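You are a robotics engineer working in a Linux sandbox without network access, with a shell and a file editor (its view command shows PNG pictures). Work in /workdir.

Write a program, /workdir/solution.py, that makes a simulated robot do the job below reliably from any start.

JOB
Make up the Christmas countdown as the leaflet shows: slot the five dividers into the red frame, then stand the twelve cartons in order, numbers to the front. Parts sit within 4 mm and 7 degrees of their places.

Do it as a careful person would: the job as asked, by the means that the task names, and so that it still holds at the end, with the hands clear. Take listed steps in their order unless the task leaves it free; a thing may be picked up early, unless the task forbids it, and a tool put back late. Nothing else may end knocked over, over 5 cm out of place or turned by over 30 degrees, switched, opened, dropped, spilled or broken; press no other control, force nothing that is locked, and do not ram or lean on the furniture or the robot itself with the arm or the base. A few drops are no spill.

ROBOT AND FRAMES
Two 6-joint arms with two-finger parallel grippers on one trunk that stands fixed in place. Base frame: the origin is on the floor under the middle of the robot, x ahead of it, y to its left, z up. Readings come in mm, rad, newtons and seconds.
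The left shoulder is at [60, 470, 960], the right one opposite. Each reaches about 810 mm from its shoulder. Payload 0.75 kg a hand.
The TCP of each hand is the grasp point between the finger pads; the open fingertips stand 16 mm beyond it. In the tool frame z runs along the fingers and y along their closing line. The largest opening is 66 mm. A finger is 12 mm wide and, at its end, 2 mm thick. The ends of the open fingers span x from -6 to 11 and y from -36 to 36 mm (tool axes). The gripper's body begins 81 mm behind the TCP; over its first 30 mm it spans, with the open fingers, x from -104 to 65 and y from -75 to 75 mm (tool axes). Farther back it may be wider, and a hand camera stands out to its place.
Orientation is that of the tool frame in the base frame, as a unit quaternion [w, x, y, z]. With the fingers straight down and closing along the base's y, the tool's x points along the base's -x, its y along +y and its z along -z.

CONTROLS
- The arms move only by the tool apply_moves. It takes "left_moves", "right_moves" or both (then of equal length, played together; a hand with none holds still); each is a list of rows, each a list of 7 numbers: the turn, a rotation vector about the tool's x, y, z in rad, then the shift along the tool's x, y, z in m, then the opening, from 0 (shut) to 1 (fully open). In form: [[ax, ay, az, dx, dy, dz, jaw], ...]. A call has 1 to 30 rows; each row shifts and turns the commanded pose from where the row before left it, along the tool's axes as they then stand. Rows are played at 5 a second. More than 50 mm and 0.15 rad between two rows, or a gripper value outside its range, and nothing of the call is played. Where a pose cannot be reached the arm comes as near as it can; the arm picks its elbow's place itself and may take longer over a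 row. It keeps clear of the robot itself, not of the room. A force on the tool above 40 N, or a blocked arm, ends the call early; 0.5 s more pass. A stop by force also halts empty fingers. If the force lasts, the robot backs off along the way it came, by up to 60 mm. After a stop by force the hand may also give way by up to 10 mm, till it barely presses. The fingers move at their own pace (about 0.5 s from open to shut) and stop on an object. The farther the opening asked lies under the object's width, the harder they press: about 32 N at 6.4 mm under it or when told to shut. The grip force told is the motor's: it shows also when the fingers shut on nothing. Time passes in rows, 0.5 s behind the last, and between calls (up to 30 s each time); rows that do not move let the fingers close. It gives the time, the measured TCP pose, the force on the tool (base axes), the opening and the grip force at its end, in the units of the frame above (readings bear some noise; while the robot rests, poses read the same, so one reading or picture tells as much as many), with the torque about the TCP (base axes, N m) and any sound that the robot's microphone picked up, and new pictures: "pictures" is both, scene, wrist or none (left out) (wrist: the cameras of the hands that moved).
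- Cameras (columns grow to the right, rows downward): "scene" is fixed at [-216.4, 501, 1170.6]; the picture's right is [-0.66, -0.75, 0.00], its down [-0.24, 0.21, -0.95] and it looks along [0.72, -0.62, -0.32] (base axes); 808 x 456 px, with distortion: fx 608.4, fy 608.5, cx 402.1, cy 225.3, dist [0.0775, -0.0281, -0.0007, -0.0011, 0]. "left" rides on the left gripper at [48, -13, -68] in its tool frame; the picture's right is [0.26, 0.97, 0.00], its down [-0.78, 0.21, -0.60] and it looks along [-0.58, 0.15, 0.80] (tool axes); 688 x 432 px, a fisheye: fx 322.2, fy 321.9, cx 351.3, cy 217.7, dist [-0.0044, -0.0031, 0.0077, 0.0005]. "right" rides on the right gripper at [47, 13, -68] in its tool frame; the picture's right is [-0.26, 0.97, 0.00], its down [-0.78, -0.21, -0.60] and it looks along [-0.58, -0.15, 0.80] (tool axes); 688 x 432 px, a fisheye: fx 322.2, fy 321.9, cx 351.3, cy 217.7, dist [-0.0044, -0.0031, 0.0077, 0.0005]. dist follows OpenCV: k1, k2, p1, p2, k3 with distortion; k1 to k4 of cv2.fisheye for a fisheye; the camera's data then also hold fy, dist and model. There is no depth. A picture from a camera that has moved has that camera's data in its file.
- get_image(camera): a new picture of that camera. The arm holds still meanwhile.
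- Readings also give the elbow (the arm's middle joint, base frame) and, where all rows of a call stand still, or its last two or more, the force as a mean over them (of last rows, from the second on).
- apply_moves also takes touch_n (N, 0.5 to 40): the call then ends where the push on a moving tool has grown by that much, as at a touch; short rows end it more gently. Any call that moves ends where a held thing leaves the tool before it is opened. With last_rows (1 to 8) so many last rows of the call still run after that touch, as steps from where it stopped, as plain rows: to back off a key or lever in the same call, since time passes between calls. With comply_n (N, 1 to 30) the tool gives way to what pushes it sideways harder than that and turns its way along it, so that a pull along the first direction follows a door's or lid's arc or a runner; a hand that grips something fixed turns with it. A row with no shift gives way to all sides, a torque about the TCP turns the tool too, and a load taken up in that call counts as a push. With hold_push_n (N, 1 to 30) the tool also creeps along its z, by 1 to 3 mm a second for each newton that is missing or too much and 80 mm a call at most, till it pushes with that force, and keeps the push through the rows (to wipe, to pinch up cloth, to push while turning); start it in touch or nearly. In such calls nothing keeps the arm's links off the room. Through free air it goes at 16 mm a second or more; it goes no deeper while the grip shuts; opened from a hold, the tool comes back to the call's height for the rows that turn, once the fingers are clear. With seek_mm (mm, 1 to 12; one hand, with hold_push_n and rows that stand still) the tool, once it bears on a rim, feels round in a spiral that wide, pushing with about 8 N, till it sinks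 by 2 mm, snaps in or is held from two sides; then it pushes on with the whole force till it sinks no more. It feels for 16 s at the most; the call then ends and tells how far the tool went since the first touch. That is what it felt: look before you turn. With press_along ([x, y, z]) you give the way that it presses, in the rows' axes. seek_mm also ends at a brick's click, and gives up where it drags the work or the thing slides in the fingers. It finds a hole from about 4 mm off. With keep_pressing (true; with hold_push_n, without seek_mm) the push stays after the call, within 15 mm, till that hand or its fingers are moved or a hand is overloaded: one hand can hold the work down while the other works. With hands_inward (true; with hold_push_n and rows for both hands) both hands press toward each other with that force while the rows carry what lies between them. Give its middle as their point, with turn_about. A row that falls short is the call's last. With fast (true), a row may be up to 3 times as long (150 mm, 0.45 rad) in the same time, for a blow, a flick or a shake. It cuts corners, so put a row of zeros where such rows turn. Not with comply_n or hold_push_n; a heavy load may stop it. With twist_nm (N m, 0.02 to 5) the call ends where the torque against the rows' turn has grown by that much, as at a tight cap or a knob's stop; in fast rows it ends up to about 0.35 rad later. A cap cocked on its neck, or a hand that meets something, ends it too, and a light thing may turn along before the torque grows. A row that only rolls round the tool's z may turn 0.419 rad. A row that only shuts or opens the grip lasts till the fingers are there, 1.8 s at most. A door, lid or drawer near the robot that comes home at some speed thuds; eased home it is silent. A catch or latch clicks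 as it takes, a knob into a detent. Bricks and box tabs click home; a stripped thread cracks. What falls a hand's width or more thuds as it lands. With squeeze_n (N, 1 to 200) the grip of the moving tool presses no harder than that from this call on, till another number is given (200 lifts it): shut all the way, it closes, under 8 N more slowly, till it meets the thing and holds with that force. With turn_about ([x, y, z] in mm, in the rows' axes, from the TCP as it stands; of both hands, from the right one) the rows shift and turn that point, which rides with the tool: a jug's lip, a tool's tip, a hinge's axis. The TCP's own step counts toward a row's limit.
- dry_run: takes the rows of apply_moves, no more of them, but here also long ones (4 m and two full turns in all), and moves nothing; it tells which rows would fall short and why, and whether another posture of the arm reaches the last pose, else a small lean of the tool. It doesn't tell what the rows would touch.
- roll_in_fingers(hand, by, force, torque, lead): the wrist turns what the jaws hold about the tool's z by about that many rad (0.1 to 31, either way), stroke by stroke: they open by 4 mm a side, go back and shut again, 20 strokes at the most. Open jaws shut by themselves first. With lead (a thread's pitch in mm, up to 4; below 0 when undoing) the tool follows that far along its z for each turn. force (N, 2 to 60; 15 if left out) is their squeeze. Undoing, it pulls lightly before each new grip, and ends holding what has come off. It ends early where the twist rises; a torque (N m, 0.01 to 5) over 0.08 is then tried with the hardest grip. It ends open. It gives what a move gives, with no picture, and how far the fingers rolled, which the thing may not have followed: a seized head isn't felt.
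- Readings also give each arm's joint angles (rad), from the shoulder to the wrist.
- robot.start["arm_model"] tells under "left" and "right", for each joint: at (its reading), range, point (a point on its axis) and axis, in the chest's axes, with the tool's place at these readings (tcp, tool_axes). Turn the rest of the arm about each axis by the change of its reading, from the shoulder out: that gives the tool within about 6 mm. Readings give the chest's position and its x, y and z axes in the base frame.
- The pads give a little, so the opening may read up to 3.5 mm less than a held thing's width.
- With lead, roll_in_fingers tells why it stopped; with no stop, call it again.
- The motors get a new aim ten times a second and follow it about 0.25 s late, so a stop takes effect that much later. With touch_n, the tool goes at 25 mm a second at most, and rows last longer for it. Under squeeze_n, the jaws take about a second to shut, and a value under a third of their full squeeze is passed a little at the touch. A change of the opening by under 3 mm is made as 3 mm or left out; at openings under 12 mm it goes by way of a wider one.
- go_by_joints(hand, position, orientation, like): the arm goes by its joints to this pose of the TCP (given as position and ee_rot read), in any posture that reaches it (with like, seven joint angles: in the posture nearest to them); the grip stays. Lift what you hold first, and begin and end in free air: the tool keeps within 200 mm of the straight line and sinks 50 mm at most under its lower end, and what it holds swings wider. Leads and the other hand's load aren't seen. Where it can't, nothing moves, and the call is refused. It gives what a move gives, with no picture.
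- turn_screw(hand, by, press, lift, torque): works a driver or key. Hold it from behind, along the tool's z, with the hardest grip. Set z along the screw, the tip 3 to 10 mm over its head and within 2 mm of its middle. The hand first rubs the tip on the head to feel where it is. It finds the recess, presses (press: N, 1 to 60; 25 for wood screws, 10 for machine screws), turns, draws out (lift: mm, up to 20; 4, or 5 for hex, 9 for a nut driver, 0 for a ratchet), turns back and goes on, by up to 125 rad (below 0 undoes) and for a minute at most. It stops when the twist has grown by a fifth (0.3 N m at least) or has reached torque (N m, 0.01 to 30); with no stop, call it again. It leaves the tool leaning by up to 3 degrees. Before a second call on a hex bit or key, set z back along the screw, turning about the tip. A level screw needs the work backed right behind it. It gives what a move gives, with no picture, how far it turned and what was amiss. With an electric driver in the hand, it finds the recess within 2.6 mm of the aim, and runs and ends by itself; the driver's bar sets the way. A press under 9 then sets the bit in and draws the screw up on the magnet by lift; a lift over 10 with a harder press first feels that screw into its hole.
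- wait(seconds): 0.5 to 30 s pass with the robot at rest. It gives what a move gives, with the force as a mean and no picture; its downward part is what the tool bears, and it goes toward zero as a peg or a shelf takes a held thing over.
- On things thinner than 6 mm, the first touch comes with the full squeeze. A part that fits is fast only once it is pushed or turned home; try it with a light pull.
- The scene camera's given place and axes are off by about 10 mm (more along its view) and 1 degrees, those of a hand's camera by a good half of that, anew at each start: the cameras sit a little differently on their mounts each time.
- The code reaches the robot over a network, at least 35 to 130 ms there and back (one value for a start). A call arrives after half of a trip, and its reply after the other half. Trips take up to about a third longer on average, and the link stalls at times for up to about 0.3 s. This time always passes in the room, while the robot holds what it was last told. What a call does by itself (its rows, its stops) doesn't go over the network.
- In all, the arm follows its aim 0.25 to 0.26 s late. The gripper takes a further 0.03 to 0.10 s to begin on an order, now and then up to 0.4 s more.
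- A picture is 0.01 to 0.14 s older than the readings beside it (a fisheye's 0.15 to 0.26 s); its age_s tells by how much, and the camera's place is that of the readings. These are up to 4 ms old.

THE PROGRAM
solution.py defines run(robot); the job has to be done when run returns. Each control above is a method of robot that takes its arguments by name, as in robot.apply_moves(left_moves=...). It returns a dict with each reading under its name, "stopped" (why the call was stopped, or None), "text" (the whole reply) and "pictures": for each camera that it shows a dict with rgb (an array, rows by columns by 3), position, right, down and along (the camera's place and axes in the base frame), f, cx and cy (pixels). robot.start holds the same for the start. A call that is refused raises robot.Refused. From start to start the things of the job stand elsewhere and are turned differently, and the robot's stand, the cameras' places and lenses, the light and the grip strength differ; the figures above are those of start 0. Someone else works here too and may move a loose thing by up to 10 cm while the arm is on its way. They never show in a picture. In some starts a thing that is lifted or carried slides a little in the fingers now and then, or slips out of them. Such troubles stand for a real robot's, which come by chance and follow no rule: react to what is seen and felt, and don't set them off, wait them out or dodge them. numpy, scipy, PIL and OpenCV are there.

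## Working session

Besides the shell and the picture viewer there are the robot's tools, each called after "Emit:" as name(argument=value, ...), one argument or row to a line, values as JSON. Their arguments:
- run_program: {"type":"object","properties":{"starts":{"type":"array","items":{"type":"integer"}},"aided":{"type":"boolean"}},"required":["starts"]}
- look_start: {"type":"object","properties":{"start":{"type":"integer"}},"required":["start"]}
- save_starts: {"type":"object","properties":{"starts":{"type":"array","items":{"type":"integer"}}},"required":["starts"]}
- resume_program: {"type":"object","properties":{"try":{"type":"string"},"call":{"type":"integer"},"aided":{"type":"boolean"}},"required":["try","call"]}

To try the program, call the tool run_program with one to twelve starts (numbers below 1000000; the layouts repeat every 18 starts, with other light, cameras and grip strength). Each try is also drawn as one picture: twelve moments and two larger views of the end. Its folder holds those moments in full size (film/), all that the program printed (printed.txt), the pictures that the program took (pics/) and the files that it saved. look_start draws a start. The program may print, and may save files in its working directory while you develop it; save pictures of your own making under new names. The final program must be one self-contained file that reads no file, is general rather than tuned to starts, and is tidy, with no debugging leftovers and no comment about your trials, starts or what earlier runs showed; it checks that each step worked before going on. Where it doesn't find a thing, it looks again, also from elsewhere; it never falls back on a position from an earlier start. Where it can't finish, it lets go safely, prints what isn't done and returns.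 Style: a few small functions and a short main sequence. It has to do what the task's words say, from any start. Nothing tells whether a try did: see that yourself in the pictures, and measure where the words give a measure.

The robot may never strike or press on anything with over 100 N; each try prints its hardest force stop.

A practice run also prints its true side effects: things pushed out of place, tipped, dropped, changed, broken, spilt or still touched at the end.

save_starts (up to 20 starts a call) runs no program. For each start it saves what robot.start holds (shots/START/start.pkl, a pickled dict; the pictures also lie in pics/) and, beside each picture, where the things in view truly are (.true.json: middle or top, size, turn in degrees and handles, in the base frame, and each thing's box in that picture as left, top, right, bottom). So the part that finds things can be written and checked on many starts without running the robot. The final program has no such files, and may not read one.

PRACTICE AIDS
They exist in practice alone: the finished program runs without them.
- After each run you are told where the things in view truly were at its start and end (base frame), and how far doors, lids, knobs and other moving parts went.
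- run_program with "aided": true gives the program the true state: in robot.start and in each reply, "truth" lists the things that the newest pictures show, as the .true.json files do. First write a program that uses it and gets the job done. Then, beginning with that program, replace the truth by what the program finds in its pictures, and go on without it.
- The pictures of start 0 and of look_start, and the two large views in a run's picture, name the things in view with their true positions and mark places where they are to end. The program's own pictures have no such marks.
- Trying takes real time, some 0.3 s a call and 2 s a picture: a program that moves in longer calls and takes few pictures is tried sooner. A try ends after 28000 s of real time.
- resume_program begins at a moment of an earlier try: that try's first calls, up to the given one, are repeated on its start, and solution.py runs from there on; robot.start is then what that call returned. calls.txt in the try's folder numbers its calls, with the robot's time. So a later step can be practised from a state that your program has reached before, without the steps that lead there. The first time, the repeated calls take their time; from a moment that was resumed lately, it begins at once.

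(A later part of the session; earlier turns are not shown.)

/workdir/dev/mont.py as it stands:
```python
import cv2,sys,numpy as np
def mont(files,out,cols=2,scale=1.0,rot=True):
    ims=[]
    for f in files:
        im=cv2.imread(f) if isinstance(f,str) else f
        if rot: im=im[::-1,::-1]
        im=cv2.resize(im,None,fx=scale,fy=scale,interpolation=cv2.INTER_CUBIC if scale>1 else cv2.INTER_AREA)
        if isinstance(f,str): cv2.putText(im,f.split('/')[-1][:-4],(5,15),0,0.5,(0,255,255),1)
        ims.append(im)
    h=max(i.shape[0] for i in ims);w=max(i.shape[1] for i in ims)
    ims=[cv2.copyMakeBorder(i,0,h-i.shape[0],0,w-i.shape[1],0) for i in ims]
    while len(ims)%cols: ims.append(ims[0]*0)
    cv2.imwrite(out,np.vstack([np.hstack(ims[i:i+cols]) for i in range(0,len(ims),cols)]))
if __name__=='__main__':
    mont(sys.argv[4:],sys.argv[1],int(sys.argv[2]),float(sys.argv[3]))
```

```bash
cd /workdir && sed -n 1,520p dev/main.py
```

```text
"""Make up the Christmas countdown: five dividers into the red frame, then twelve cartons in order.

Poses are 4x4 matrices in millimetres. The kit's axes have their origin on the mat under the middle
of the frame, x away from the robot and z up. Everything is found by fitting edge models to the
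pictures of the hand cameras; the frame is the landmark by which the arms are calibrated.
"""
import functools
import itertools

import cv2
import numpy as np
from numpy.linalg import inv, norm, solve
from scipy.ndimage import gaussian_filter1d
from scipy.optimize import linear_sum_assignment
from scipy.spatial import ConvexHull, cKDTree
from scipy.spatial.transform import Rotation

RANDOM = np.random.default_rng(0)


# ---------------------------------------------------------------- poses

def pose(turn=(0, 0, 0), shift=(0, 0, 0)):
    matrix = np.eye(4)
    matrix[:3, :3] = cv2.Rodrigues(np.array(turn, float))[0]
    matrix[:3, 3] = shift
    return matrix


def step(change):
    """The pose made by a rotation vector and a shift."""
    return pose(change[:3], change[3:])


def gap(start, end):
    """The rotation vector and shift from one pose to another, in the first one's axes."""
    between = inv(start) @ end
    return np.r_[cv2.Rodrigues(between[:3, :3])[0].ravel(), between[:3, 3]]


def carry(place, points):
    return np.asarray(points) @ place[:3, :3].T + place[:3, 3]


def standing(x, y, z=0, yaw=0):
    return pose((0, 0, np.radians(yaw)), (x, y, z))


def raised(place, height):
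    return pose(shift=(0, 0, height)) @ place


def spread(tilt, yaw, across, up):
    """A pose's covariance, from its standard deviations in degrees and millimetres."""
    return np.diag(np.r_[np.radians([tilt, tilt, yaw]), across, across, up] ** 2)


def slopes(function, at):
    """The derivative of a vector function."""
    here = function(at)
    return np.transpose([(function(at + change) - here) / 1e-4 for change in 1e-4 * np.eye(len(at))])


DOWN = pose((0, np.pi, 0))


# ---------------------------------------------------------------- shapes

class Shape:
    """Points along a body's edges and the convex lumps that it fills. A solid is two matching loops."""

    def __init__(self, solids, lines=(), spacing=2.5):
        self.lumps = [np.vstack(solid) for solid in solids]
        self.planes = [np.unique(ConvexHull(lump).equations.round(5), axis=0) for lump in self.lumps]
        lines = list(lines)
        for first, second in solids:
            lines += [*ring(first), *ring(second), *zip(first, second)]
        points, ways = [], []
        for start, end in np.array(lines, float):
            count = max(1, int(norm(end - start) / spacing))
            points += [start + (end - start) * (k + .5) / count for k in range(count)]
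            ways += [(end - start) / norm(end - start)] * count
        self.points, self.ways = np.array(points), np.array(ways)

    def blocks(self, place, margin):
        """The planes that bound the lumps when the body is at this place."""
        return [(planes - (0, 0, 0, margin)) @ inv(place) for planes in self.planes]


def ring(loop):
    return zip(loop, np.roll(loop, 1, axis=0))


def loop_at(x, outline):
    return np.array([(x, y, z) for y, z in outline], float)


def plate(outline, half=1.5):
    return loop_at(-half, outline), loop_at(half, outline)


def box(x, y, z):
    return [loop_at(side, [(y[0], z[0]), (y[0], z[1]), (y[1], z[1]), (y[1], z[0])]) for side in x]


def crosswise(solid):
    return [loop[:, [1, 0, 2]] for loop in solid]


def notches(places, rim, root, flare=1.6):
    side = np.array([(1.9 + flare, rim), (1.9, rim + 2.7 * np.sign(root - rim)), (1.9, root)])
    return [corner + (place, 0) for place in places for corner in [*side * (-1, 1), *side[::-1]]]


def frame_shape():
    def walls(half, away, places):
        def outline(end, floor):
            return [(-end, floor), (-end, 29), *notches(places, 29, 16), (end, 29), (end, floor)]
        return [(loop_at(side * away, outline(half, 0)), loop_at(side * (away - 3.1), outline(half - 3.1, 3)))
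                for side in (-1, 1)]
    corners = np.array([(-1, -1, 1), (-1, 1, 1), (1, 1, 1), (1, -1, 1)])
    floor = corners * (64.6, 85.6, 0), corners * (61.5, 82.5, 3)
    return Shape([*walls(85.6, 64.6, (-42, 0, 42)), *map(crosswise, walls(64.6, 85.6, (-21, 21))), floor])


def divider_shape(half, upper, lower):
    end = np.array([(half, 26), (half, 13.2), (half - 8.2, 13.2), (half - 8.2, 2), (half - 10.2, 0)])
    bottom = notches(lower, 0, 13.2, flare=.5)[::-1]
    return Shape([plate([*notches(upper, 26, 12.5), *end, *bottom, *end[::-1] * (-1, 1)])])


def on_roof(side, down, along):
    """Points on one face of a carton's roof, by their distance from the ridge and from the middle."""
    return np.c_[side * (1.5 + .7625 * down), along, 46 - .647 * down]


def carton_shape():
    body = plate([(1.5, 46), (18, 32), (18, 0), (-18, 0), (-18, 32), (-1.5, 46)], 18)
    turns = np.linspace(0, 2 * np.pi, 24, endpoint=False)
    discs = [line for side in (-1, 1) for line in ring(on_roof(side, 11 + 10.7 * np.cos(turns), 10.7 * np.sin(turns)))]
    return Shape([crosswise(body), box((-1.5, 1.5), (-18, 18), (46, 58))], discs)


@functools.cache
def hand_shape(width):
    """The fingers at an opening, the gripper's body and the two camera housings, in the tool's axes."""
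    tip = np.array([(-.6, 0, 16), (9.3, 0, 16), (9.3, 2, 16), (-.6, 2, 16)])
    root = np.array([(-26, 7, -53), (21.5, 5.5, -40), (20.8, 27.3, -42), (-20, 27, -42)])
    finger = [(tip, root), box((-26, 28.5), (6, 28), (-90, -44))]
    fingers = [[(loop + (0, width / 2, 0)) * (1, side, 1) for loop in solid] for solid in finger for side in (-1, 1)]
    body = [box((-36, 36), (-78, 78), (-110, -72)), box((46, 68), (-28, 28), (-100, -74)),
            box((-116, -60), (-32, 32), (-138, -86))]
    return Shape(fingers + body, spacing=5)


def finger_edges(width):
    """The sharp edges of the fingers, by which a camera learns where it sits."""
    lines = np.array([[(-.6, 0, 16), (-19.5, 5.2, -35.8)], [(-.6, 0, 16), (9.3, 0, 16)],
                      [(9.2, 2.1, 16), (17.9, 21, -27.5)]]) + (0, width / 2, 0)
    return Shape([], [*lines, *lines * (1, -1, 1)], spacing=1.5)


FRAME, CARTON = frame_shape(), carton_shape()
LONG, SHORT = divider_shape(90, (-42, 0, 42), ()), divider_shape(69, (), (-21, 21))
FRAME_HULL = Shape([box((-64.6, 64.6), (-85.6, 85.6), (0, 29))])
STAND = Shape([box((-9.6, -2), (-18, 18), (0, 8.4)), box((2, 9.6), (-18, 18), (0, 8.4))])
FINGERTIP = np.array([4.3, 0, 16])
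RIM, FLOOR, FRAME_AREA = 29, 3, 23000


# ---------------------------------------------------------------- fitting shapes to a picture

class View:
    """A fisheye picture with the camera's pose in the kit's axes and the fingers that block it."""

    def __init__(self, picture, camera, fingers):
        self.image = cv2.GaussianBlur(picture["rgb"].astype(np.float32), (0, 0), .6)
        self.focal = np.array([picture["f"], picture["fy"]])
        self.centre = np.array([picture["cx"], picture["cy"]])
        self.lens = np.r_[picture["dist"][::-1], 1]
        self.camera, self.fingers = camera, fingers
        self.grain = 6 * np.median(((self.image[::5, 152:-150] - self.image[::5, 150:-152]) ** 2).sum(2)) + 10

    def pixels(self, points):
        radius = np.hypot(points[..., :1], points[..., 1:2]) + 1e-9
        angle = np.minimum(np.arctan2(radius, points[..., 2:]), 1.5)
        return points[..., :2] * (angle * np.polyval(self.lens, angle ** 2) / radius) * self.focal + self.centre

    def rays(self, pixels):
        """Directions through pixels, without the lens's slight distortion."""
        flat = (pixels - self.centre) / self.focal
        angle = norm(flat, axis=-1, keepdims=True)
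        return np.concatenate([flat * np.sinc(angle / np.pi), np.cos(angle)], axis=-1)

    def inside(self, pixels):
        size = np.array(self.image.shape[1::-1])
        return ((pixels > 3) & (pixels < size - 4)).all(-1) & (norm(pixels - size / 2, axis=-1) < 335)

    def colours(self, pixels, blend=cv2.INTER_CUBIC):
        return cv2.remap(self.image, pixels.astype(np.float32), None, blend, borderMode=cv2.BORDER_REPLICATE)

    def clear(self):
        """A coarse mask of the pixels that show the table's side of the fingers."""
        rows, columns = self.image.shape[:2]
        pixels = np.stack(np.meshgrid(np.arange(0, columns, 4), np.arange(0, rows, 4)), -1)
        blocked = hidden(200 * self.rays(pixels).reshape(-1, 3), self.fingers).reshape(pixels.shape[:2])
        return cv2.erode((self.inside(pixels) & ~blocked).astype(np.float32), np.ones((3, 3)))


def hidden(points, blocks):
    """Which points, in a camera's axes, lie behind one of the convex blocks."""
    behind = np.zeros(len(points), bool)
    for planes in blocks:
        rate = planes[:, :3] @ points.T + 1e-9
        crossing = -planes[:, 3:] / rate
        behind |= np.where(rate < 0, crossing, 0).max(0) < np.where(rate < 0, 1, crossing).min(0)
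    return behind


def visible_edges(view, shape, place, blocks):
    """Pixels and normals of a shape's visible edges, and how a change of its pose moves them."""
    points = carry(place, shape.points)
    pixels = view.pixels(points)
    slope = np.stack([100 * (view.pixels(points + .01 * axis) - pixels) for axis in place[:3, :3].T], -1)
    along = np.einsum("nij,nj->ni", slope, shape.ways)
    length = norm(along, axis=1)
    keep = np.flatnonzero(view.inside(pixels) & (length * norm(points, axis=1) > .35 * view.focal[0]))
    keep = keep[~hidden(points[keep], blocks + shape.blocks(place, -.25))]
    normals = along[keep, ::-1] * (1, -1) / length[keep, None]
    pull = np.einsum("ni,nij->nj", normals, slope[keep])
    return pixels[keep], normals, np.c_[np.cross(shape.points[keep], pull), pull]


def contrast(view, pixels, normals, offsets):
    """The relative change of colour across each edge point, at offsets along its normal."""
    offsets = np.r_[2 * offsets[0] - offsets[1], offsets, 2 * offsets[-1] - offsets[-2]]
    spots = pixels[:, None] + offsets[:, None] * normals[:, None]
    along = normals[:, None, ::-1] * (1, -1)
    colour = sum(view.colours(spots + k * along) for k in (-1, 0, 1)) / 3
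    change = norm(colour[:, 2:] - colour[:, :-2], axis=2) / (offsets[2] - offsets[0])
    return change / (colour[:, 1:-1].mean(2) + 25)


def search(score, doubt, rounds, tries):
    """The best of random tries that close in on the highest score(tries, round)."""
    best = np.zeros(len(doubt))
    for number in range(rounds):
        batch = RANDOM.multivariate_normal(best, doubt, tries)
        top = batch[np.argsort(-score(batch, number))[:30]]
        best, doubt = top[:5].mean(0), 1.3 * np.cov(top.T)
    return best


def scatter(effect, doubt):
    """By how many pixels a pose's doubt moves the edges."""
    return np.sqrt(((effect @ doubt) * effect).sum() / (len(effect) + 1))


def narrowed(effect, doubt, pixels):
    """A pose's doubt once its edges are known to lie within so many pixels."""
    return inv(inv(doubt) + 6 * effect.T @ effect / ((len(effect) + 1) * pixels ** 2))


def rough_fit(view, shape, place, doubt, blocks):
    """Move a shape, within its doubt, to where its edges lie on the most contrast."""
    for _ in range(3):
        pixels, normals, effect = visible_edges(view, shape, place, blocks)
        reach = int(min(40, 2.5 * scatter(effect, doubt)))
        if reach < 3 or len(pixels) < 20:
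            break
        some = RANDOM.permutation(len(pixels))[:350]
        strength = contrast(view, pixels[some], normals[some], np.arange(-reach - 3., reach + 4))
        strength = strength ** 2 / (strength ** 2 + .06 ** 2)
        strength -= gaussian_filter1d(strength, 6)
        strength[:, [0, -1]] = 0
        blurs, rows = np.geomspace(max(1, reach / 9), .7, 5), np.arange(len(some))

        def score(batch, number):
            columns = np.rint(batch @ effect[some].T + reach + 3).astype(int).clip(0, 2 * reach + 6)
            return gaussian_filter1d(strength, blurs[number])[rows, columns].mean(1)

        place, doubt = place @ step(search(score, doubt, 5, 60 * reach + 200)), narrowed(effect, doubt, reach / 8)
    return place


def red_patch(view):
    """Rays through the clear part of a view, and which of them meet its largest red patch."""
    hue, saturation, _ = cv2.split(cv2.cvtColor(view.image[::4, ::4], cv2.COLOR_RGB2HSV))
    red = (abs((hue + 190) % 360 - 180) < 22) & (saturation > .45) & (view.clear > 0)
    _, labels, stats, _ = cv2.connectedComponentsWithStats(red.astype(np.uint8))
    largest = labels == np.r_[0, stats[1:, cv2.CC_STAT_AREA]].argmax()
    return view.rays(4 * np.argwhere(view.clear > 0)[::3, ::-1]), (largest & red)[view.clear > 0][::3]


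def colour_fit(view, place, doubt):
    """Move the frame, within its doubt, till its outline covers the red patch."""
    rays, patch = red_patch(view)

    def score(batch, _):
        return np.array([(hidden(2000 * rays, FRAME_HULL.blocks(place @ step(change), 0)) == patch).mean()
                         - 1e-4 * change @ solve(doubt, change) for change in batch])

    return place @ step(search(score, doubt, 9, 250))


def nearest_edges(view, pixels, normals, reach):
    """How far along its normal each point finds an edge, and how clear that edge is."""
    offsets = np.arange(-reach - .5, reach + .6, .5)
    strength = contrast(view, pixels, normals, offsets)
    before, middle, after = strength[:, :-2], strength[:, 1:-1], strength[:, 2:]
    merit = (middle > before) * (middle >= after) * np.sqrt(middle) * np.exp(-1.4 * (offsets[1:-1] / reach) ** 2)
    best = np.arange(len(pixels)), merit.argmax(1)
    between = .25 * (before - after)[best] / np.minimum((before - 2 * middle + after)[best], -1e-9)
    found = merit[best] > 0
    return np.where(found, offsets[best[1] + 1] + between, reach), found * np.minimum(middle[best] / .1, 1)


def crowded(pixels, normals):
    """Which edge points have a parallel edge too close by to be told apart."""
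    pairs = cKDTree(pixels).query_pairs(6, output_type="ndarray")
    first, second = pairs.T
    apart = abs(((pixels[first] - pixels[second]) * normals[first]).sum(1))
    parallel = abs((normals[first] * normals[second]).sum(1)) > .9
    return np.isin(np.arange(len(pixels)), pairs[parallel & (apart > .5) & (apart < 3)])


def agreement(view, pixels, normals):
    """From 0 to 1, how plainly the picture has an edge of the right direction at each point."""
    across, along = (((view.colours((pixels + way)[None]) - view.colours((pixels - way)[None]))[0] ** 2).sum(1)
                     for way in (normals, normals[:, ::-1] * (1, -1)))
    return ((across - 2 * along) / (across + along + view.grain)).clip(0)


def fit(view, shape, guess, doubt, blocks):
    """Fit a shape's pose in the camera's axes. Gives the pose, its covariance and the share of edges met."""
    place, left, effect = guess, doubt, visible_edges(view, shape, guess, blocks)[2]
    if shape is FRAME and scatter(effect, doubt) > 4:
        place, left = colour_fit(view, guess, doubt), narrowed(effect, doubt, 3)
    place = rough_fit(view, shape, place, left, blocks)
    for reach in (3, 2, 1.5):
        pixels, normals, effect = visible_edges(view, shape, place, blocks)
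        if len(pixels) < 20:
            return guess, doubt, 0
        offsets, clarity = nearest_edges(view, pixels, normals, reach)
        plain = np.where(crowded(pixels, normals), .15, 1)
        trust = clarity * plain * min(1, 300 / len(pixels))
        change, moved = np.zeros(6), gap(guess, place)
        for _ in range(5):
            weighted = effect.T * trust / (1 + (3 * (offsets - effect @ change) / reach) ** 2)
            left = inv(weighted @ effect + inv(doubt))
            change = left @ (weighted @ offsets - solve(doubt, moved))
        place = place @ step(change)
    met = agreement(view, pixels + normals * offsets[:, None], normals) * (abs(offsets - effect @ change) < .8)
    view.__dict__.setdefault("drawn", []).append(((pixels + normals * (effect @ change)[:, None]).astype(np.float32), met.astype(np.float16)))  #dev
    return place, left, met @ plain / (plain.sum() + 5)


# ---------------------------------------------------------------- finding things

CELL = 2
GROUND = np.stack(np.meshgrid(np.arange(-300, 180, CELL), np.arange(-470, 470, CELL), 0, indexing="ij"),
                  -1)[:, :, 0].astype(np.float32)


def level_edges(views, height):
    """Where the views agree on a level edge at this height: complex numbers of twice its direction."""
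    total, weights = 0, .02
    for view in views:
        points = carry(inv(view.camera).astype(np.float32), GROUND + np.float32([0, 0, height]))
        pixels = view.pixels(points).astype(np.float32)
        weight = cv2.remap(view.clear, pixels / 4, None, cv2.INTER_NEAREST) * (200 / norm(points, axis=2)) ** 4
        colour = np.log(view.colours(pixels, cv2.INTER_LINEAR) + 25)
        way = cv2.Sobel(colour, -1, 1, 0) - 1j * cv2.Sobel(colour, -1, 0, 1)
        total = total + weight * (way ** 2).sum(2) / ((abs(way) ** 2).sum(2) + .3)
        weights = weights + weight
    edges = (total / weights).astype(np.complex64)
    return cv2.GaussianBlur(edges.real, (0, 0), .7) + 1j * cv2.GaussianBlur(edges.imag, (0, 0), .7)


def likely_places(edges_at, shape, count):
    """The poses on the mat at which a shape's level edges find the most support, the best first."""
    level = np.flatnonzero(abs(shape.ways[:, 2]) < .01)
    level = level[::len(level) // 60]
    yaws = np.arange(-90, 90, 2 if shape is not CARTON else 10)
    best, best_yaw = np.full(GROUND.shape[:2], -1.), np.zeros(GROUND.shape[:2])
    for yaw in yaws:
        turn, support = standing(0, 0, 0, yaw), 0
        for (x, y, z), way in zip(carry(turn, shape.points[level]), carry(turn, shape.ways[level])):
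            agreement = (edges_at(round(z)) * complex(way[0], -way[1]) ** 2).real
            support = support + np.roll(agreement, (-round(x / CELL), -round(y / CELL)), (0, 1))
        best_yaw[support > best] = yaw
        best = np.maximum(best, support)
    best[(abs(GROUND[..., :2]) < (75, 96)).all(2)] = -1
    for _ in range(count):
        top = np.unravel_index(best.argmax(), best.shape)
        place = standing(*GROUND[top], best_yaw[top])
        place_score = best[top] / len(level)  #dev
        DEV["support"] = place_score  #dev
        yield place
        best[(abs(carry(inv(place), GROUND)[..., :2]) < (24, 6 + shape.points[:, 1].max())).all(2)] = -1


def paint(view, place, blocks):
    """The colour of a carton's roof as a logarithm of its share of the white disc's, or None."""
    side = np.sign(inv(place)[0, 3] + 1e-9)
    turns = np.linspace(0, 2 * np.pi, 20, endpoint=False)
    disc = on_roof(side, 11 + 8.7 * np.cos(turns), 8.7 * np.sin(turns))
    roof = on_roof(side, np.repeat([4, 8, 12, 16, 19], 2), np.tile([-14.5, 14.5], 5))
    samples = []
    for points in carry(place, disc), carry(place, roof):
        pixels = view.pixels(points)
        seen = view.inside(pixels) & ~hidden(points, blocks)
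        if seen.mean() < .4:
            return None
        samples.append(view.colours(pixels[None, seen])[0].clip(1))
    return np.log(np.median(samples[1], axis=0) / np.percentile(samples[0], 70, axis=0))


# The leaflet's cartons 1 to 12 and the colours of their roofs, as paint() gives them.
PAINTS = {"red": (-.3, -1.6, -1.4), "cream": (-.05, -.12, -.35), "green": (-1.3, -.6, -1.1), "pink": (-.1, -.6, -.4),
          "teal": (-1.6, -.5, -.5), "gold": (-.2, -.45, -1.3), "white": (0, 0, 0), "blue": (-1.5, -1.1, -.45),
          "orange": (-.1, -.75, -1.6), "purple": (-.9, -1.4, -.5), "brown": (-.7, -1.1, -1.5), "grey": (-.6, -.55, -.5)}


# ---------------------------------------------------------------- the arms

LINKS = [(2, (0, 0, 0)), (1, (0, 0, 0)), (1, (59.5, 0, 300)), (2, (0, 0, 300)), (1, (0, 0, 0)), (2, (0, 0, 0))]
UPPER_ARM, ELBOW_SET, FOREARM, HAND, REACH = np.hypot(59.5, 300), np.arctan2(59.5, 300), 300, 200, 599
JOINT_RANGE = np.array([(-2.5, -1.2, .3, -1.8, .3, -2.95), (2.5, 1.17, 2.9, 1.8, 2.1, 2.95)])
MOUNTS = {"left": pose((-.5438, -.4181, 1.2638), (47.5, -12.9, -68.4)),
          "right": pose((-.4478, -.5825, 1.7594), (47.8, 12.7, -67.1))}
FRICTION = np.array([1.5, 13, 7.3, 3.5, 3, 3.5]) / 1000
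# An arm's errors: the base's pose, the joints' offsets and gains, the camera's mount and a local rest.
ERROR_SPREAD = np.r_[.01, .01, .1, 30, 30, 30, [.03] * 5, .05, .003, .02, .02, .02, .02, .003,
                     [.015] * 3, [6] * 3, [.0012] * 3, [.4] * 3]


def forward(joints):
    """The tool's pose in the shoulder's axes."""
    place = np.eye(4)
    for angle, (axis, offset) in zip(joints, LINKS):
        place = place @ pose(np.eye(3)[axis] * angle, offset)
    return place @ pose(shift=(0, 0, HAND))


def backward(tool):
    """The joint angles, elbow up, that bring the tool as near as they can to a pose."""
    wrist = carry(tool, (0, 0, -HAND))
    bend = np.arccos(min(1, (wrist @ wrist - UPPER_ARM ** 2 - FOREARM ** 2) / (2 * UPPER_ARM * FOREARM)))
    waist = np.arctan2(wrist[1], wrist[0])
    slant = np.arctan2(norm(wrist[:2]), wrist[2]) - np.arctan2(FOREARM * np.sin(bend), UPPER_ARM + FOREARM * np.cos(bend))
    rest = (pose((0, 0, waist)) @ pose((0, slant + bend, 0))).T @ tool
    return np.array([waist, slant - ELBOW_SET, bend + ELBOW_SET, np.arctan2(rest[1, 2], rest[0, 2]),
                     np.arccos(rest[2, 2]), np.arctan2(rest[2, 1], -rest[2, 0])])


class Interrupted(Exception):
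    """Something is not as it was believed to be."""


class Arm:
    """One arm: what its readings mean in the kit's axes, and moves that make up for its joints' friction."""

    def __init__(self, robot, side):
        self.robot, self.side, self.sign = robot, side, 1 if side == "left" else -1
        self.shoulder = pose(shift=np.add(robot.start["chest position"], (60, 470 * self.sign, 0)))
        self.base = self.shoulder
        self.errors, self.doubt = np.zeros(len(ERROR_SPREAD)), np.diag(ERROR_SPREAD ** 2)
        self.fingers, self.finger_doubt = inv(MOUNTS[side]), spread(.4, .4, 5, 6)
        self.leads, self.ways, self.opening = np.outer([-1, 1], FRICTION), np.zeros(6), 66
        home = pose(shift=(240, 0, 70)) @ DOWN
        self.home = self.command = self.seen_at = backward(home)
        home = self.shoulder @ home
        self.read(robot.go_by_joints(hand=side, position=home[:3, 3].tolist(), like=robot.start[side + "_joint angles"],
                                     orientation=np.roll(Rotation.from_matrix(home[:3, :3]).as_quat(), 1).tolist()))

    def read(self, reply):
        turn = Rotation.from_quat(np.roll(reply[self.side + "_ee_rot"], -1)).as_rotvec()
        self.joints = backward(inv(self.shoulder) @ pose(turn, reply[self.side + "_position"]))
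        self.width = reply[self.side + "_width"]

    def camera(self, joints=None, errors=None):
        """The hand camera's true pose at these joint readings."""
        joints = self.joints if joints is None else joints
        base, offsets, gains, mount, rest = (self.errors if errors is None else errors).reshape(5, 6)
        true = joints + offsets + gains * (joints - (0, .5, 1.4, 0, 1, 0))
        return step(base) @ self.base @ forward(true) @ MOUNTS[self.side] @ step(mount + rest)

    def tool(self, joints=None):
        return self.camera(joints) @ self.fingers

    def reach(self, tool, pivot=None):
        """Joints for a true tool pose, tilted about the pivot as far as the arm's length demands."""
        pivot = tool[:3, 3] if pivot is None else pivot
        base, error = step(self.errors[:6]) @ self.base, np.eye(4)
        for _ in range(4):
            wrist = carry(tool @ inv(error), (0, 0, -HAND))
            out = wrist - base[:3, 3]
            if norm(out) > REACH:
                axis = np.cross(out / norm(out), wrist - pivot) * (1, 1, 0)
                turn = axis / norm(axis) * min(.3, (norm(out) - REACH) / norm(axis))
                tool = pose(turn, pivot) @ pose(shift=-pivot) @ tool
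            joints = backward(inv(base) @ tool @ inv(error))
            error = inv(base @ forward(joints)) @ self.tool(joints)
        return joints

    def calibrate(self, view, blocks):
        """Correct the arm's errors by the frame in a view. Gives how well the frame was seen."""
        keep = np.r_[np.ones(24), np.full(6, np.exp(-norm(self.joints - self.seen_at) / .25))]
        self.errors, self.seen_at = self.errors * keep, self.joints
        self.doubt = self.doubt * np.outer(keep, keep) + np.diag((1 - keep ** 2) * ERROR_SPREAD ** 2)

        def frame_from(start):
            return lambda errors: gap(start, inv(self.camera(errors=errors)))

        guess, errors = inv(self.camera()), self.errors
        effect = slopes(frame_from(guess), errors)
        doubt = effect @ self.doubt @ effect.T
        found, left, quality = fit(view, FRAME, guess, doubt, blocks)
```

```bash
cd /workdir && sed -n 520,820p dev/main.py; cat dev/shim.py dev/build.py dev/show.py dev/replay.py
```

```text
        found, left, quality = fit(view, FRAME, guess, doubt, blocks)
        note("frame", self.side, round(quality, 2), np.degrees(gap(inv(guess), inv(found))[:3]), gap(inv(guess), inv(found))[3:], "sd", np.sqrt(np.diag(doubt))[3:], np.sqrt(np.diag(left))[3:])  #dev
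        DEV.setdefault("fits", []).append(dict(side=self.side, call=DEV["calls"], joints=self.joints, found=found, info=inv(left) - inv(doubt), quality=quality, ways=self.ways.copy(), base=self.base))  #dev
        if quality > .45:
            gain = self.doubt @ effect.T @ inv(doubt)
            for _ in range(3):
                errors = errors - gain @ frame_from(found)(errors)
            self.errors, self.doubt = errors, self.doubt - gain @ (doubt - left) @ gain.T
        view.camera = self.camera()
        return quality

    def find_fingers(self, view):
        found, left, quality = fit(view, finger_edges(self.width), self.fingers, self.finger_doubt, [])
        note("fingers", self.side, self.width, round(quality, 2), np.degrees(gap(inv(MOUNTS[self.side]), found)[:3]), gap(inv(MOUNTS[self.side]), found)[3:], np.sqrt(np.diag(left))[3:])  #dev
        if quality > .5:
            self.fingers, self.finger_doubt = found, left + spread(.02, .02, .1, .1)
        view.fingers = self.finger_blocks()

    def finger_blocks(self):
        return hand_shape(round(self.width)).blocks(self.fingers, .8)[:4]

    def sag(self, joints):
        """How far gravity holds the joints beyond their command."""
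        return np.array([0, .019 + .026 * (norm(forward(joints)[:2, 3]) / 500 - 1), .003, 0, .005, 0])

    def commands(self, path, pace):
        """Joint commands through the stops of a path; each joint is led by the lag of its direction."""
        start, commands = self.joints, [self.command]
        for end in path:
            moving = abs(end - start) > 5e-4
            self.ways = np.where(moving, np.sign(end - start), self.ways)
            lead = np.where(self.ways > 0, self.leads[1], self.leads[0])
            first, last = (np.where(moving, joints + lead - self.sag(joints), commands[-1]) for joints in (start, end))
            for count in itertools.count(2):
                stretch = first + np.outer(.5 - .5 * np.cos(np.linspace(0, np.pi, count)), last - first)
                rows = np.array([gap(*pair) for pair in itertools.pairwise(map(forward, stretch))])
                if norm(rows[:, :3], axis=1).max() < .14 and norm(rows[:, 3:], axis=1).max() < pace:
                    break
            start, commands = end, commands + list(stretch)
        return commands

    def play(self, commands, **options):
        rows = [(gap(*pair) / (1, 1, 1, 1000, 1000, 1000)).tolist() + [self.opening / 66]
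                for pair in itertools.pairwise(map(forward, commands))]
        reply = self.robot.apply_moves(**{self.side + "_moves": rows}, **options)
        self.read(reply)
        self.command = commands[-1]
        if reply["stopped"] or "out of reach" in reply["text"]:
            note("STOPPED", reply["text"])  #dev
            self.command = self.joints
            raise Interrupted(reply["stopped"] or "a pose was out of reach")
        return reply

    def move(self, path, pace=45, picture=False):
        """Go through the joint stops of a path, and take a picture at its end if asked."""
        before = path[-2] if len(path) > 1 else self.joints
        commands = self.commands(path, pace)
        commands += commands[-1:] * (2 if picture else 1)
        while len(commands) > 31:
            self.play(commands[:31])
            commands = commands[30:]
        reply = self.play(commands, **({"pictures": "wrist"} if picture else {}))
        if len(path):
            moved = np.flatnonzero(abs(path[-1] - before) > 5e-4)
            self.leads[(self.ways[moved] > 0) * 1, moved] += .6 * (path[-1] - self.joints)[moved].clip(-.006, .006)
            note("   move", self.side, "want", 1000 * (path[-1] - before).clip(-.099, .099), "miss", 1000 * (self.joints - path[-1]), level=2)  #dev
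        if picture:
            return View(reply["pictures"][self.side], self.camera(), self.finger_blocks())

    def grip(self, opening, **options):
        self.opening = opening
        self.play([self.command] * 3, **options)

    def steer(self, marks, targets, tolerance, tries):
        """Bring marks that ride with the camera to their targets, with as few joints as will do.

        Every joint that moves stops with some scatter, so the steps leave out those that gain too little.
        """
        def miss(joints):
            return ((carry(self.camera(joints), marks) - targets) * (1, 1, .3)).ravel()

        for _ in range(tries):
            now, effect, choices = miss(self.joints), slopes(miss, self.joints), []
            note("  steer", abs(now).max().round(2), now.reshape(-1, 3).mean(0), level=2)  #dev
            if abs(now).max() < tolerance:
                break
            for used in list(itertools.product((0, 1), repeat=6))[1:]:
                part = effect * used
                change = -solve(part.T @ part + 400 * np.eye(6), part.T @ now)
                scatter = np.where(np.sign(change) == self.ways, .001, .0015) * norm(part, axis=0)
                choices.append((np.sum((now + part @ change) ** 2) + scatter @ scatter + 400 * change @ change, change))
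            self.move([self.joints + min(choices, key=lambda choice: choice[0])[1]], pace=6)
        return abs(miss(self.joints)).max()


# ---------------------------------------------------------------- the table and what stands on it

class Thing:
    def __init__(self, name, shape, place=None, goal=None):
        self.name, self.shape, self.place, self.goal = name, shape, place, goal
        self.seated = False


class Relief:
    """A height map of what the hand must keep clear of."""
    CORNER = np.array([-500, -800])

    def __init__(self, things):
        self.heights = np.zeros((420, 800), np.float32)
        lumps = [carry(thing.place, lump) for thing in things for lump in thing.shape.lumps]
        for lump in sorted(lumps, key=lambda corners: corners[:, 2].max()):
            outline = cv2.convexHull(np.rint((lump[:, :2] - self.CORNER) / CELL * 16).astype(np.int32)[:, ::-1])
            cv2.fillConvexPoly(self.heights, outline, lump[:, 2].max(), shift=4)
        self.heights = cv2.dilate(self.heights, np.ones((3, 3)))

    def clearance(self, points):
        cells = np.rint((points[:, :2] - self.CORNER) / CELL).astype(int).clip(0, np.subtract(self.heights.shape, 1))
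        return (points[:, 2] - self.heights[cells[:, 0], cells[:, 1]]).min()


def view_pose(aim, distance, yaw=0, lean=0):
    """A tool pose whose camera has a point of the table in clear view under the fingers."""
    return standing(*aim, yaw) @ pose((0, np.radians(-lean), 0)) @ DOWN @ pose(shift=(-15 + distance / 8, 0, -distance))


class Bench:
    """The two arms and what is known of the things in front of them."""

    def __init__(self, robot):
        self.arms = [Arm(robot, "left"), Arm(robot, "right")]
        self.frame = Thing("frame", FRAME, np.eye(4))
        self.fixed, self.busy, self.held, self.in_hand = [self.frame], None, None, None
        self.parts = [Thing("long divider", LONG, goal=standing(x, 0, FLOOR)) for x in (21, -21)]
        self.parts += [Thing("short divider", SHORT, goal=standing(0, y, FLOOR, 90)) for y in (42, 0, -42)]
        self.parts += [Thing(f"carton {k + 1} ({colour})", CARTON, goal=standing(42 - k // 4 * 42, 63 - k % 4 * 42, FLOOR))
                       for k, colour in enumerate(PAINTS)]

    def others(self, *left_out):
        return [thing for thing in self.fixed + self.parts if thing.place is not None and thing not in left_out]

    def blocks(self, view, *left_out):
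        """All that can hide something in a view."""
        return view.fingers + [block for thing in self.others(*left_out)
                               for block in thing.shape.blocks(inv(view.camera) @ thing.place, .3)]

    def outline(self, arm, joints, opening):
        """Points on the hand and on what it holds."""
        points = carry(arm.tool(joints), hand_shape(opening).points)
        if self.held:
            return np.vstack([points, carry(arm.camera(joints) @ self.in_hand, self.held.shape.points)])
        return points

    def route(self, arm, joints):
        """Stops that lead up, over everything and down to the joints. The other arm makes way first."""
        if self.busy not in (None, arm):
            self.busy.move(self.route(self.busy, self.busy.home))
        self.busy, relief = arm, Relief(self.others(self.held))
        for height in range(110, 300, 20):
            ends = [end if arm.tool(end)[2, 3] > height else arm.reach(raised(arm.tool(end), height - arm.tool(end)[2, 3]))
                    for end in (arm.joints, joints)]
            if min(relief.clearance(self.outline(arm, between, 66)) for between in np.linspace(*ends, 25)) > 12:
                break
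        return [stop for last, stop in itertools.pairwise([arm.joints, *ends, joints]) if stop is not last]

    def look(self, arm, path=(), pace=45):
        """Follow a path, take a picture, and correct by it the held thing's pose and the arm."""
        view = arm.move(path, pace, picture=True)
        if self.held:
            self.held.place = view.camera @ self.in_hand
            doubt = np.diag([.07, .04, .04, .7, 2.5, 2.5]) ** 2
            found, left, quality = fit(view, self.held.shape, self.in_hand, doubt, self.blocks(view, self.held))
            note("in hand", round(quality, 2), np.degrees(gap(self.in_hand, found)[:3]), gap(self.in_hand, found)[3:], "sd", np.degrees(np.sqrt(np.diag(left))[:3]), np.sqrt(np.diag(left))[3:])  #dev
            if quality < .4:
                keep(view)  #dev
                raise Interrupted(f"{self.held.name} is not seen in the hand")
            self.in_hand, self.held.place = found, view.camera @ found
        view.quality = arm.calibrate(view, self.blocks(view, self.frame))
        if self.held:
            self.held.place = view.camera @ self.in_hand
        keep(view)  #dev
        return view

    def see(self, view, thing, doubt, guess=None):
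        """Fit a thing near its believed pose. Gives the pose found and how well it fits."""
        guess = inv(view.camera) @ (thing.place if guess is None else guess)
        found, _, quality = fit(view, thing.shape, guess, doubt, self.blocks(view, thing))
        note("see", thing.name, round(quality, 2), np.degrees(gap(guess, found)[:3]), gap(guess, found)[3:], level=DEV["see"])  #dev
        return view.camera @ found, quality

    def find_frame(self):
        """Look over the table for the frame, and make its rough pose the origin."""
        for y, distance, arm in itertools.product((0, 150, -150), (260, 320), self.arms):
            aim = (480, y, arm.shoulder[2, 3] - 200)
            view = arm.move([arm.reach(view_pose(aim, distance), np.array(aim))], picture=True)
            arm.find_fingers(view)
            keep(view)  #dev
            rays, patch = red_patch(view)
            if patch.sum() > 130:
                away = view.focal[0] * np.sqrt(FRAME_AREA / (48 * patch.sum()))
                arm.base = pose(shift=(0, 0, RIM / 2) - carry(view.camera, away * rays[patch].mean(0))) @ arm.shoulder
                note("frame by colour", (arm.shoulder @ inv(arm.base))[:3, 3])  #dev
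                if arm.calibrate(view, view.fingers) > .45:
                    self.busy = arm
                    return
                arm.base = arm.shoulder
            arm.move([arm.home])
        raise Interrupted("the red frame was not found")

    def add_furniture(self):
        """Keep the hands off the leaflet behind the frame and off the robot's own platform."""
        leaflet = Shape([box((150 + k * 20, 330), (-330, 330), (0, 55 * (k + 1))) for k in range(5)], spacing=100)
        platform = Shape([box((-200, 125), (-1200, 300), (-200, -125))], spacing=1000)
        left = self.arms[0]
        self.fixed += [Thing("leaflet", leaflet, np.eye(4)), Thing("platform", platform, step(left.errors[:6]) @ left.base)]

    def tour(self, arm, stops):
        """Views from a list of (aim, distance, yaw, lean), given for the left arm and mirrored for the right."""
        for (x, y), distance, yaw, lean in stops:
            aim = np.array([x, y * arm.sign, 20.])
            joints = arm.reach(view_pose(aim, distance, yaw * arm.sign, lean), aim)
            if (abs(joints - JOINT_RANGE.mean(0)) < np.ptp(JOINT_RANGE, axis=0) / 2).all():
                yield self.look(arm, self.route(arm, joints))
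            else: note("skipped", x, y, distance, yaw, lean, joints)  #dev

    def calibrate(self):
        """Learn both arms' errors and the places of their fingers from views of the frame."""
        stops = [((0, 0), 230, 0, 0), ((0, 0), 160, 0, 25), ((0, 0), 170, -90, 35), ((0, 20), 150, -90, 15),
                 ((0, 0), 170, -45, 25), ((0, 20), 150, 90, -40), ((0, 0), 170, 45, -10)]
        views = []
        first = self.busy
        for arm in sorted(self.arms, key=lambda arm: arm is not first):
            if arm is not first:
                arm.base = step(first.errors[:6]) @ first.base @ inv(first.shoulder) @ arm.shoulder
            for view, opening in zip(self.tour(arm, stops), itertools.cycle((50, 66))):
                arm.find_fingers(view)
                arm.opening = opening
                views.append(view)
            arm.opening = 66
        return views

    def survey(self, views=()):
        """Look over the whole mat and find every part that is not yet in its place."""
        stops = [((-150, 50), 190, 0, 10), ((-150, 220), 190, 0, 0), ((0, 300), 210, 0, 0), ((30, 170), 210, 0, 10),
                 ((10, 170), 200, -80, 15), ((10, 290), 200, -80, 5), ((-130, 160), 200, -80, 5)]
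        views = [*views, *(view for arm in sorted(self.arms, key=lambda arm: arm is not self.busy)
                           for view in self.tour(arm, stops))]
        self.take_stock(views)

    def take_stock(self, views):
        edges_at = functools.cache(functools.partial(level_edges, views))
        loose = [part for part in self.parts if not part.seated]
        for part in loose:
            part.place = None
        for shape in (CARTON, LONG, SHORT):
            wanted = [part for part in loose if part.shape is shape]
            found = []
            for place in likely_places(edges_at, shape, len(wanted) + 4) if wanted else ():
                trial = Thing("trial", shape, place)
                nearest = sorted(views, key=lambda view: -self.sight(view, trial))[:3]
                fits = [self.see(view, trial, spread(.3, 4, 2, .7)) for view in nearest]
                trial.place, quality = max(fits, key=lambda result: result[1])
                colours = [paint(view, inv(view.camera) @ trial.place, self.blocks(view)) for view in nearest]
                colours = [colour for colour in colours if colour is not None]
                note("candidate", gap(np.eye(4), trial.place)[3:], round(np.degrees(gap(np.eye(4), trial.place)[2])), "support %.2f" % DEV["support"], np.array([q for _, q in fits]), np.median(colours, axis=0) if colours and shape is CARTON else "")  #dev
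                if quality > .4 and (colours or shape is not CARTON) and not self.overlaps(trial, found):
                    trial.colour = np.median(colours, axis=0) if shape is CARTON else None
                    found.append(trial)
            self.assign(wanted, found[:len(wanted)])

    def sight(self, view, thing):
        """How large the unhidden edges of a thing appear in a view."""
        place = inv(view.camera) @ thing.place
        return len(visible_edges(view, thing.shape, place, view.fingers)[0]) / norm(place[:3, 3])

    def overlaps(self, thing, found):
        relief = Relief([other for other in self.others() + found if other.shape is not STAND])
        return relief.clearance(carry(thing.place, thing.shape.points * (.6, .8, 1))) < -12

    def assign(self, wanted, found):
        """Give each part the found thing that suits it: cartons by colour, dividers by nearness."""
        paints = dict(zip(self.parts[5:], PAINTS.values()))
        costs = np.array([[norm(thing.colour - paints[part]) if part in paints else
                           norm(thing.place[:3, 3] - part.goal[:3, 3]) ** 2 for thing in found] for part in wanted])
        for row, column in zip(*linear_sum_assignment(costs.reshape(len(wanted), len(found)))):
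            wanted[row].place = found[column].place
            note("assigned", wanted[row].name, robot_frame(self, wanted[row].place), round(costs[row, column], 2))  #dev


def run(robot):
    bench = Bench(robot)
    bench.find_frame()
    views = bench.calibrate()
    bench.add_furniture()
    bench.survey(views)


# ---- development shim
import pickle, time, traceback, sys
np.set_printoptions(precision=2, suppress=True, linewidth=200)
DEV = dict(level=2, see=3, calls=0, views=[], log=[], t=0)
def note(*a, level=1):
    if level <= DEV["level"]:
        if DEV.get("replay"): print("[%d %.0f]" % (DEV["calls"], DEV["t"]), *a)
        else:
            with open("notes.txt", "a") as f: print("[%d %.0f]" % (DEV["calls"], DEV["t"]), *a, file=f)
def keep(view):
    view.call = DEV["calls"]; view.__dict__.setdefault("drawn", []); DEV["views"].append(dict(call=view.call, drawn=view.drawn, camera=view.camera))
def robot_frame(bench, place):
    arm = bench.arms[0]; T = arm.shoulder @ inv(step(arm.errors[:6]) @ arm.base) @ place
    return T[:3, 3].round(1), round(float(np.degrees(np.arctan2(T[1, 0], T[0, 0]))), 1)
class Recorder:
    def __init__(s, robot): s.robot = robot; s.start = robot.start; s.Refused = robot.Refused; s.save("start", {}, robot.start)
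    def save(s, name, kw, r):
        d = dict(r); DEV["t"] = r.get("time", DEV["t"])
        if d.get("pictures"): d["pictures"] = {k: {a: b for a, b in p.items() if a != "rgb"} for k, p in d["pictures"].items()}
        if r.get("truth"): DEV["truth"] = r["truth"]
        DEV["log"].append((name, kw, d))
    def __getattr__(s, name):
        def call(**kw):
            r = getattr(s.robot, name)(**kw); DEV["calls"] += 1; s.save(name, kw, r); return r
        return call
_run = run
def run(robot):
    t0 = time.time(); c0 = time.process_time()
    try: _run(Recorder(robot))
    except Exception: traceback.print_exc(file=sys.stdout)
    print("real", round(time.time() - t0), "cpu", round(time.process_time() - c0), "calls", DEV["calls"], "sim", DEV["t"])
    if not DEV.get("replay"):
        pickle.dump(dict(log=DEV["log"], fits=DEV.get("fits"), views=[{k: v for k, v in d.items() if k not in ("image", "clear")} for d in DEV["views"]]), open("log.pkl", "wb"))
import sys,re
src=open('/workdir/dev/main.py').read()
if len(sys.argv)>1 and sys.argv[1]=='final':
    out=''.join(l for l in src.splitlines(True) if not l.rstrip().endswith('#dev'))
else:
    out=src+open('/workdir/dev/shim.py').read()
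    if len(sys.argv)>1: out=out.replace('\n_run = run\n','\n'+open(sys.argv[1]).read()+'\n_run = run\n')
open('/workdir/solution.py','w').write(out)
compile(out,'solution.py','exec')
import sys,pickle,glob,cv2,numpy as np
from mont import mont
import functools
@functools.cache
def load(rundir): return pickle.load(open(rundir+'/log.pkl','rb'))
@functools.cache
def files(rundir):
    fs=sorted(glob.glob(f'{rundir}/pics/*.png'),key=lambda f:int(f.split('/')[-1].split('_')[0])); fs=[f for f in fs if not f.split('/')[-1].startswith('000_')]
    return dict(zip([i for i,(n,k,r) in enumerate(load(rundir)['log']) if i and r.get('pictures')],fs))
def folder(n):
    a=str(n).split('_'); return glob.glob(f'/workdir/runs/{int(a[0]):03d}_*'+('start'+a[1] if len(a)>1 else ''))[0]
def overlay(rundir,v,s=1.0,draw=True):
    f=files(rundir)[v['call']]
    im=cv2.resize(cv2.imread(f),None,fx=s,fy=s,interpolation=cv2.INTER_CUBIC)
    for px,met in (v.get('drawn',[]) if draw else []):
        for u,m in zip(px,met): cv2.circle(im,(int(round(((u[0]+.5)*s-.5)*8)),int(round(((u[1]+.5)*s-.5)*8))),5,(0,255,0) if m>.5 else (255,0,255),-1,cv2.LINE_AA,3)
    im=im[::-1,::-1].copy(); cv2.putText(im,str(v['call'])+' '+f.split('/')[-1][:-4],(5,15),0,.5,(0,255,255)); return im
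if __name__=='__main__':
    run=folder(sys.argv[1])
    L=pickle.load(open(run+'/log.pkl','rb')); V={v['call']:v for v in L['views']}
    cols,s=int(sys.argv[2]),float(sys.argv[3]); raw='raw' in sys.argv
    calls=[int(a) for a in sys.argv[4:] if a!='raw']
    mont([overlay(run,V.get(c,dict(call=c)),s,not raw) for c in calls],'/workdir/dev/a.png',cols,1,False)
import sys,glob,cv2,numpy as np,pickle,importlib.util
import show
class Replay:
    Refused=Exception
    def __init__(s,n,exact=False):
        s.dir=show.folder(n); s.log=show.load(s.dir)['log']; s.i=0; s.start=s.log[0][2]; s.exact=exact
    def get(s):
        r=dict(s.log[s.i][2])
        if r.get('pictures'): r['pictures']={k:dict(p,rgb=cv2.imread(show.files(s.dir)[s.i])[:,:,::-1]) for k,p in r['pictures'].items()}
        return r
    def go_by_joints(s,**k): s.i+=1; return s.get()
    def apply_moves(s,**k):
        if s.exact: s.i+=1; return s.get()
        if k.get('pictures'):
            s.i+=1
            while not s.log[s.i][2].get('pictures'): s.i+=1
            s.mod.DEV['calls']=s.i-1
            return s.get()
        return s.log[max(s.i,2)][2]
def module():
    spec=importlib.util.spec_from_file_location('sol','/workdir/solution.py');m=importlib.util.module_from_spec(spec);spec.loader.exec_module(m);m.DEV['replay']=True;return m
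if __name__=='__main__':
    m=module();m.DEV['level']=1;r=Replay(sys.argv[1],'exact' in sys.argv);r.mod=m;m.run(r)
    calls=[int(a) for a in sys.argv[2:] if a.isdigit()]
    if calls:
        V={v['call']:v for v in m.DEV['views']}
        show.mont([show.overlay(r.dir,V[c],1.35) for c in calls],'/workdir/dev/a.png',2,1,False)
```

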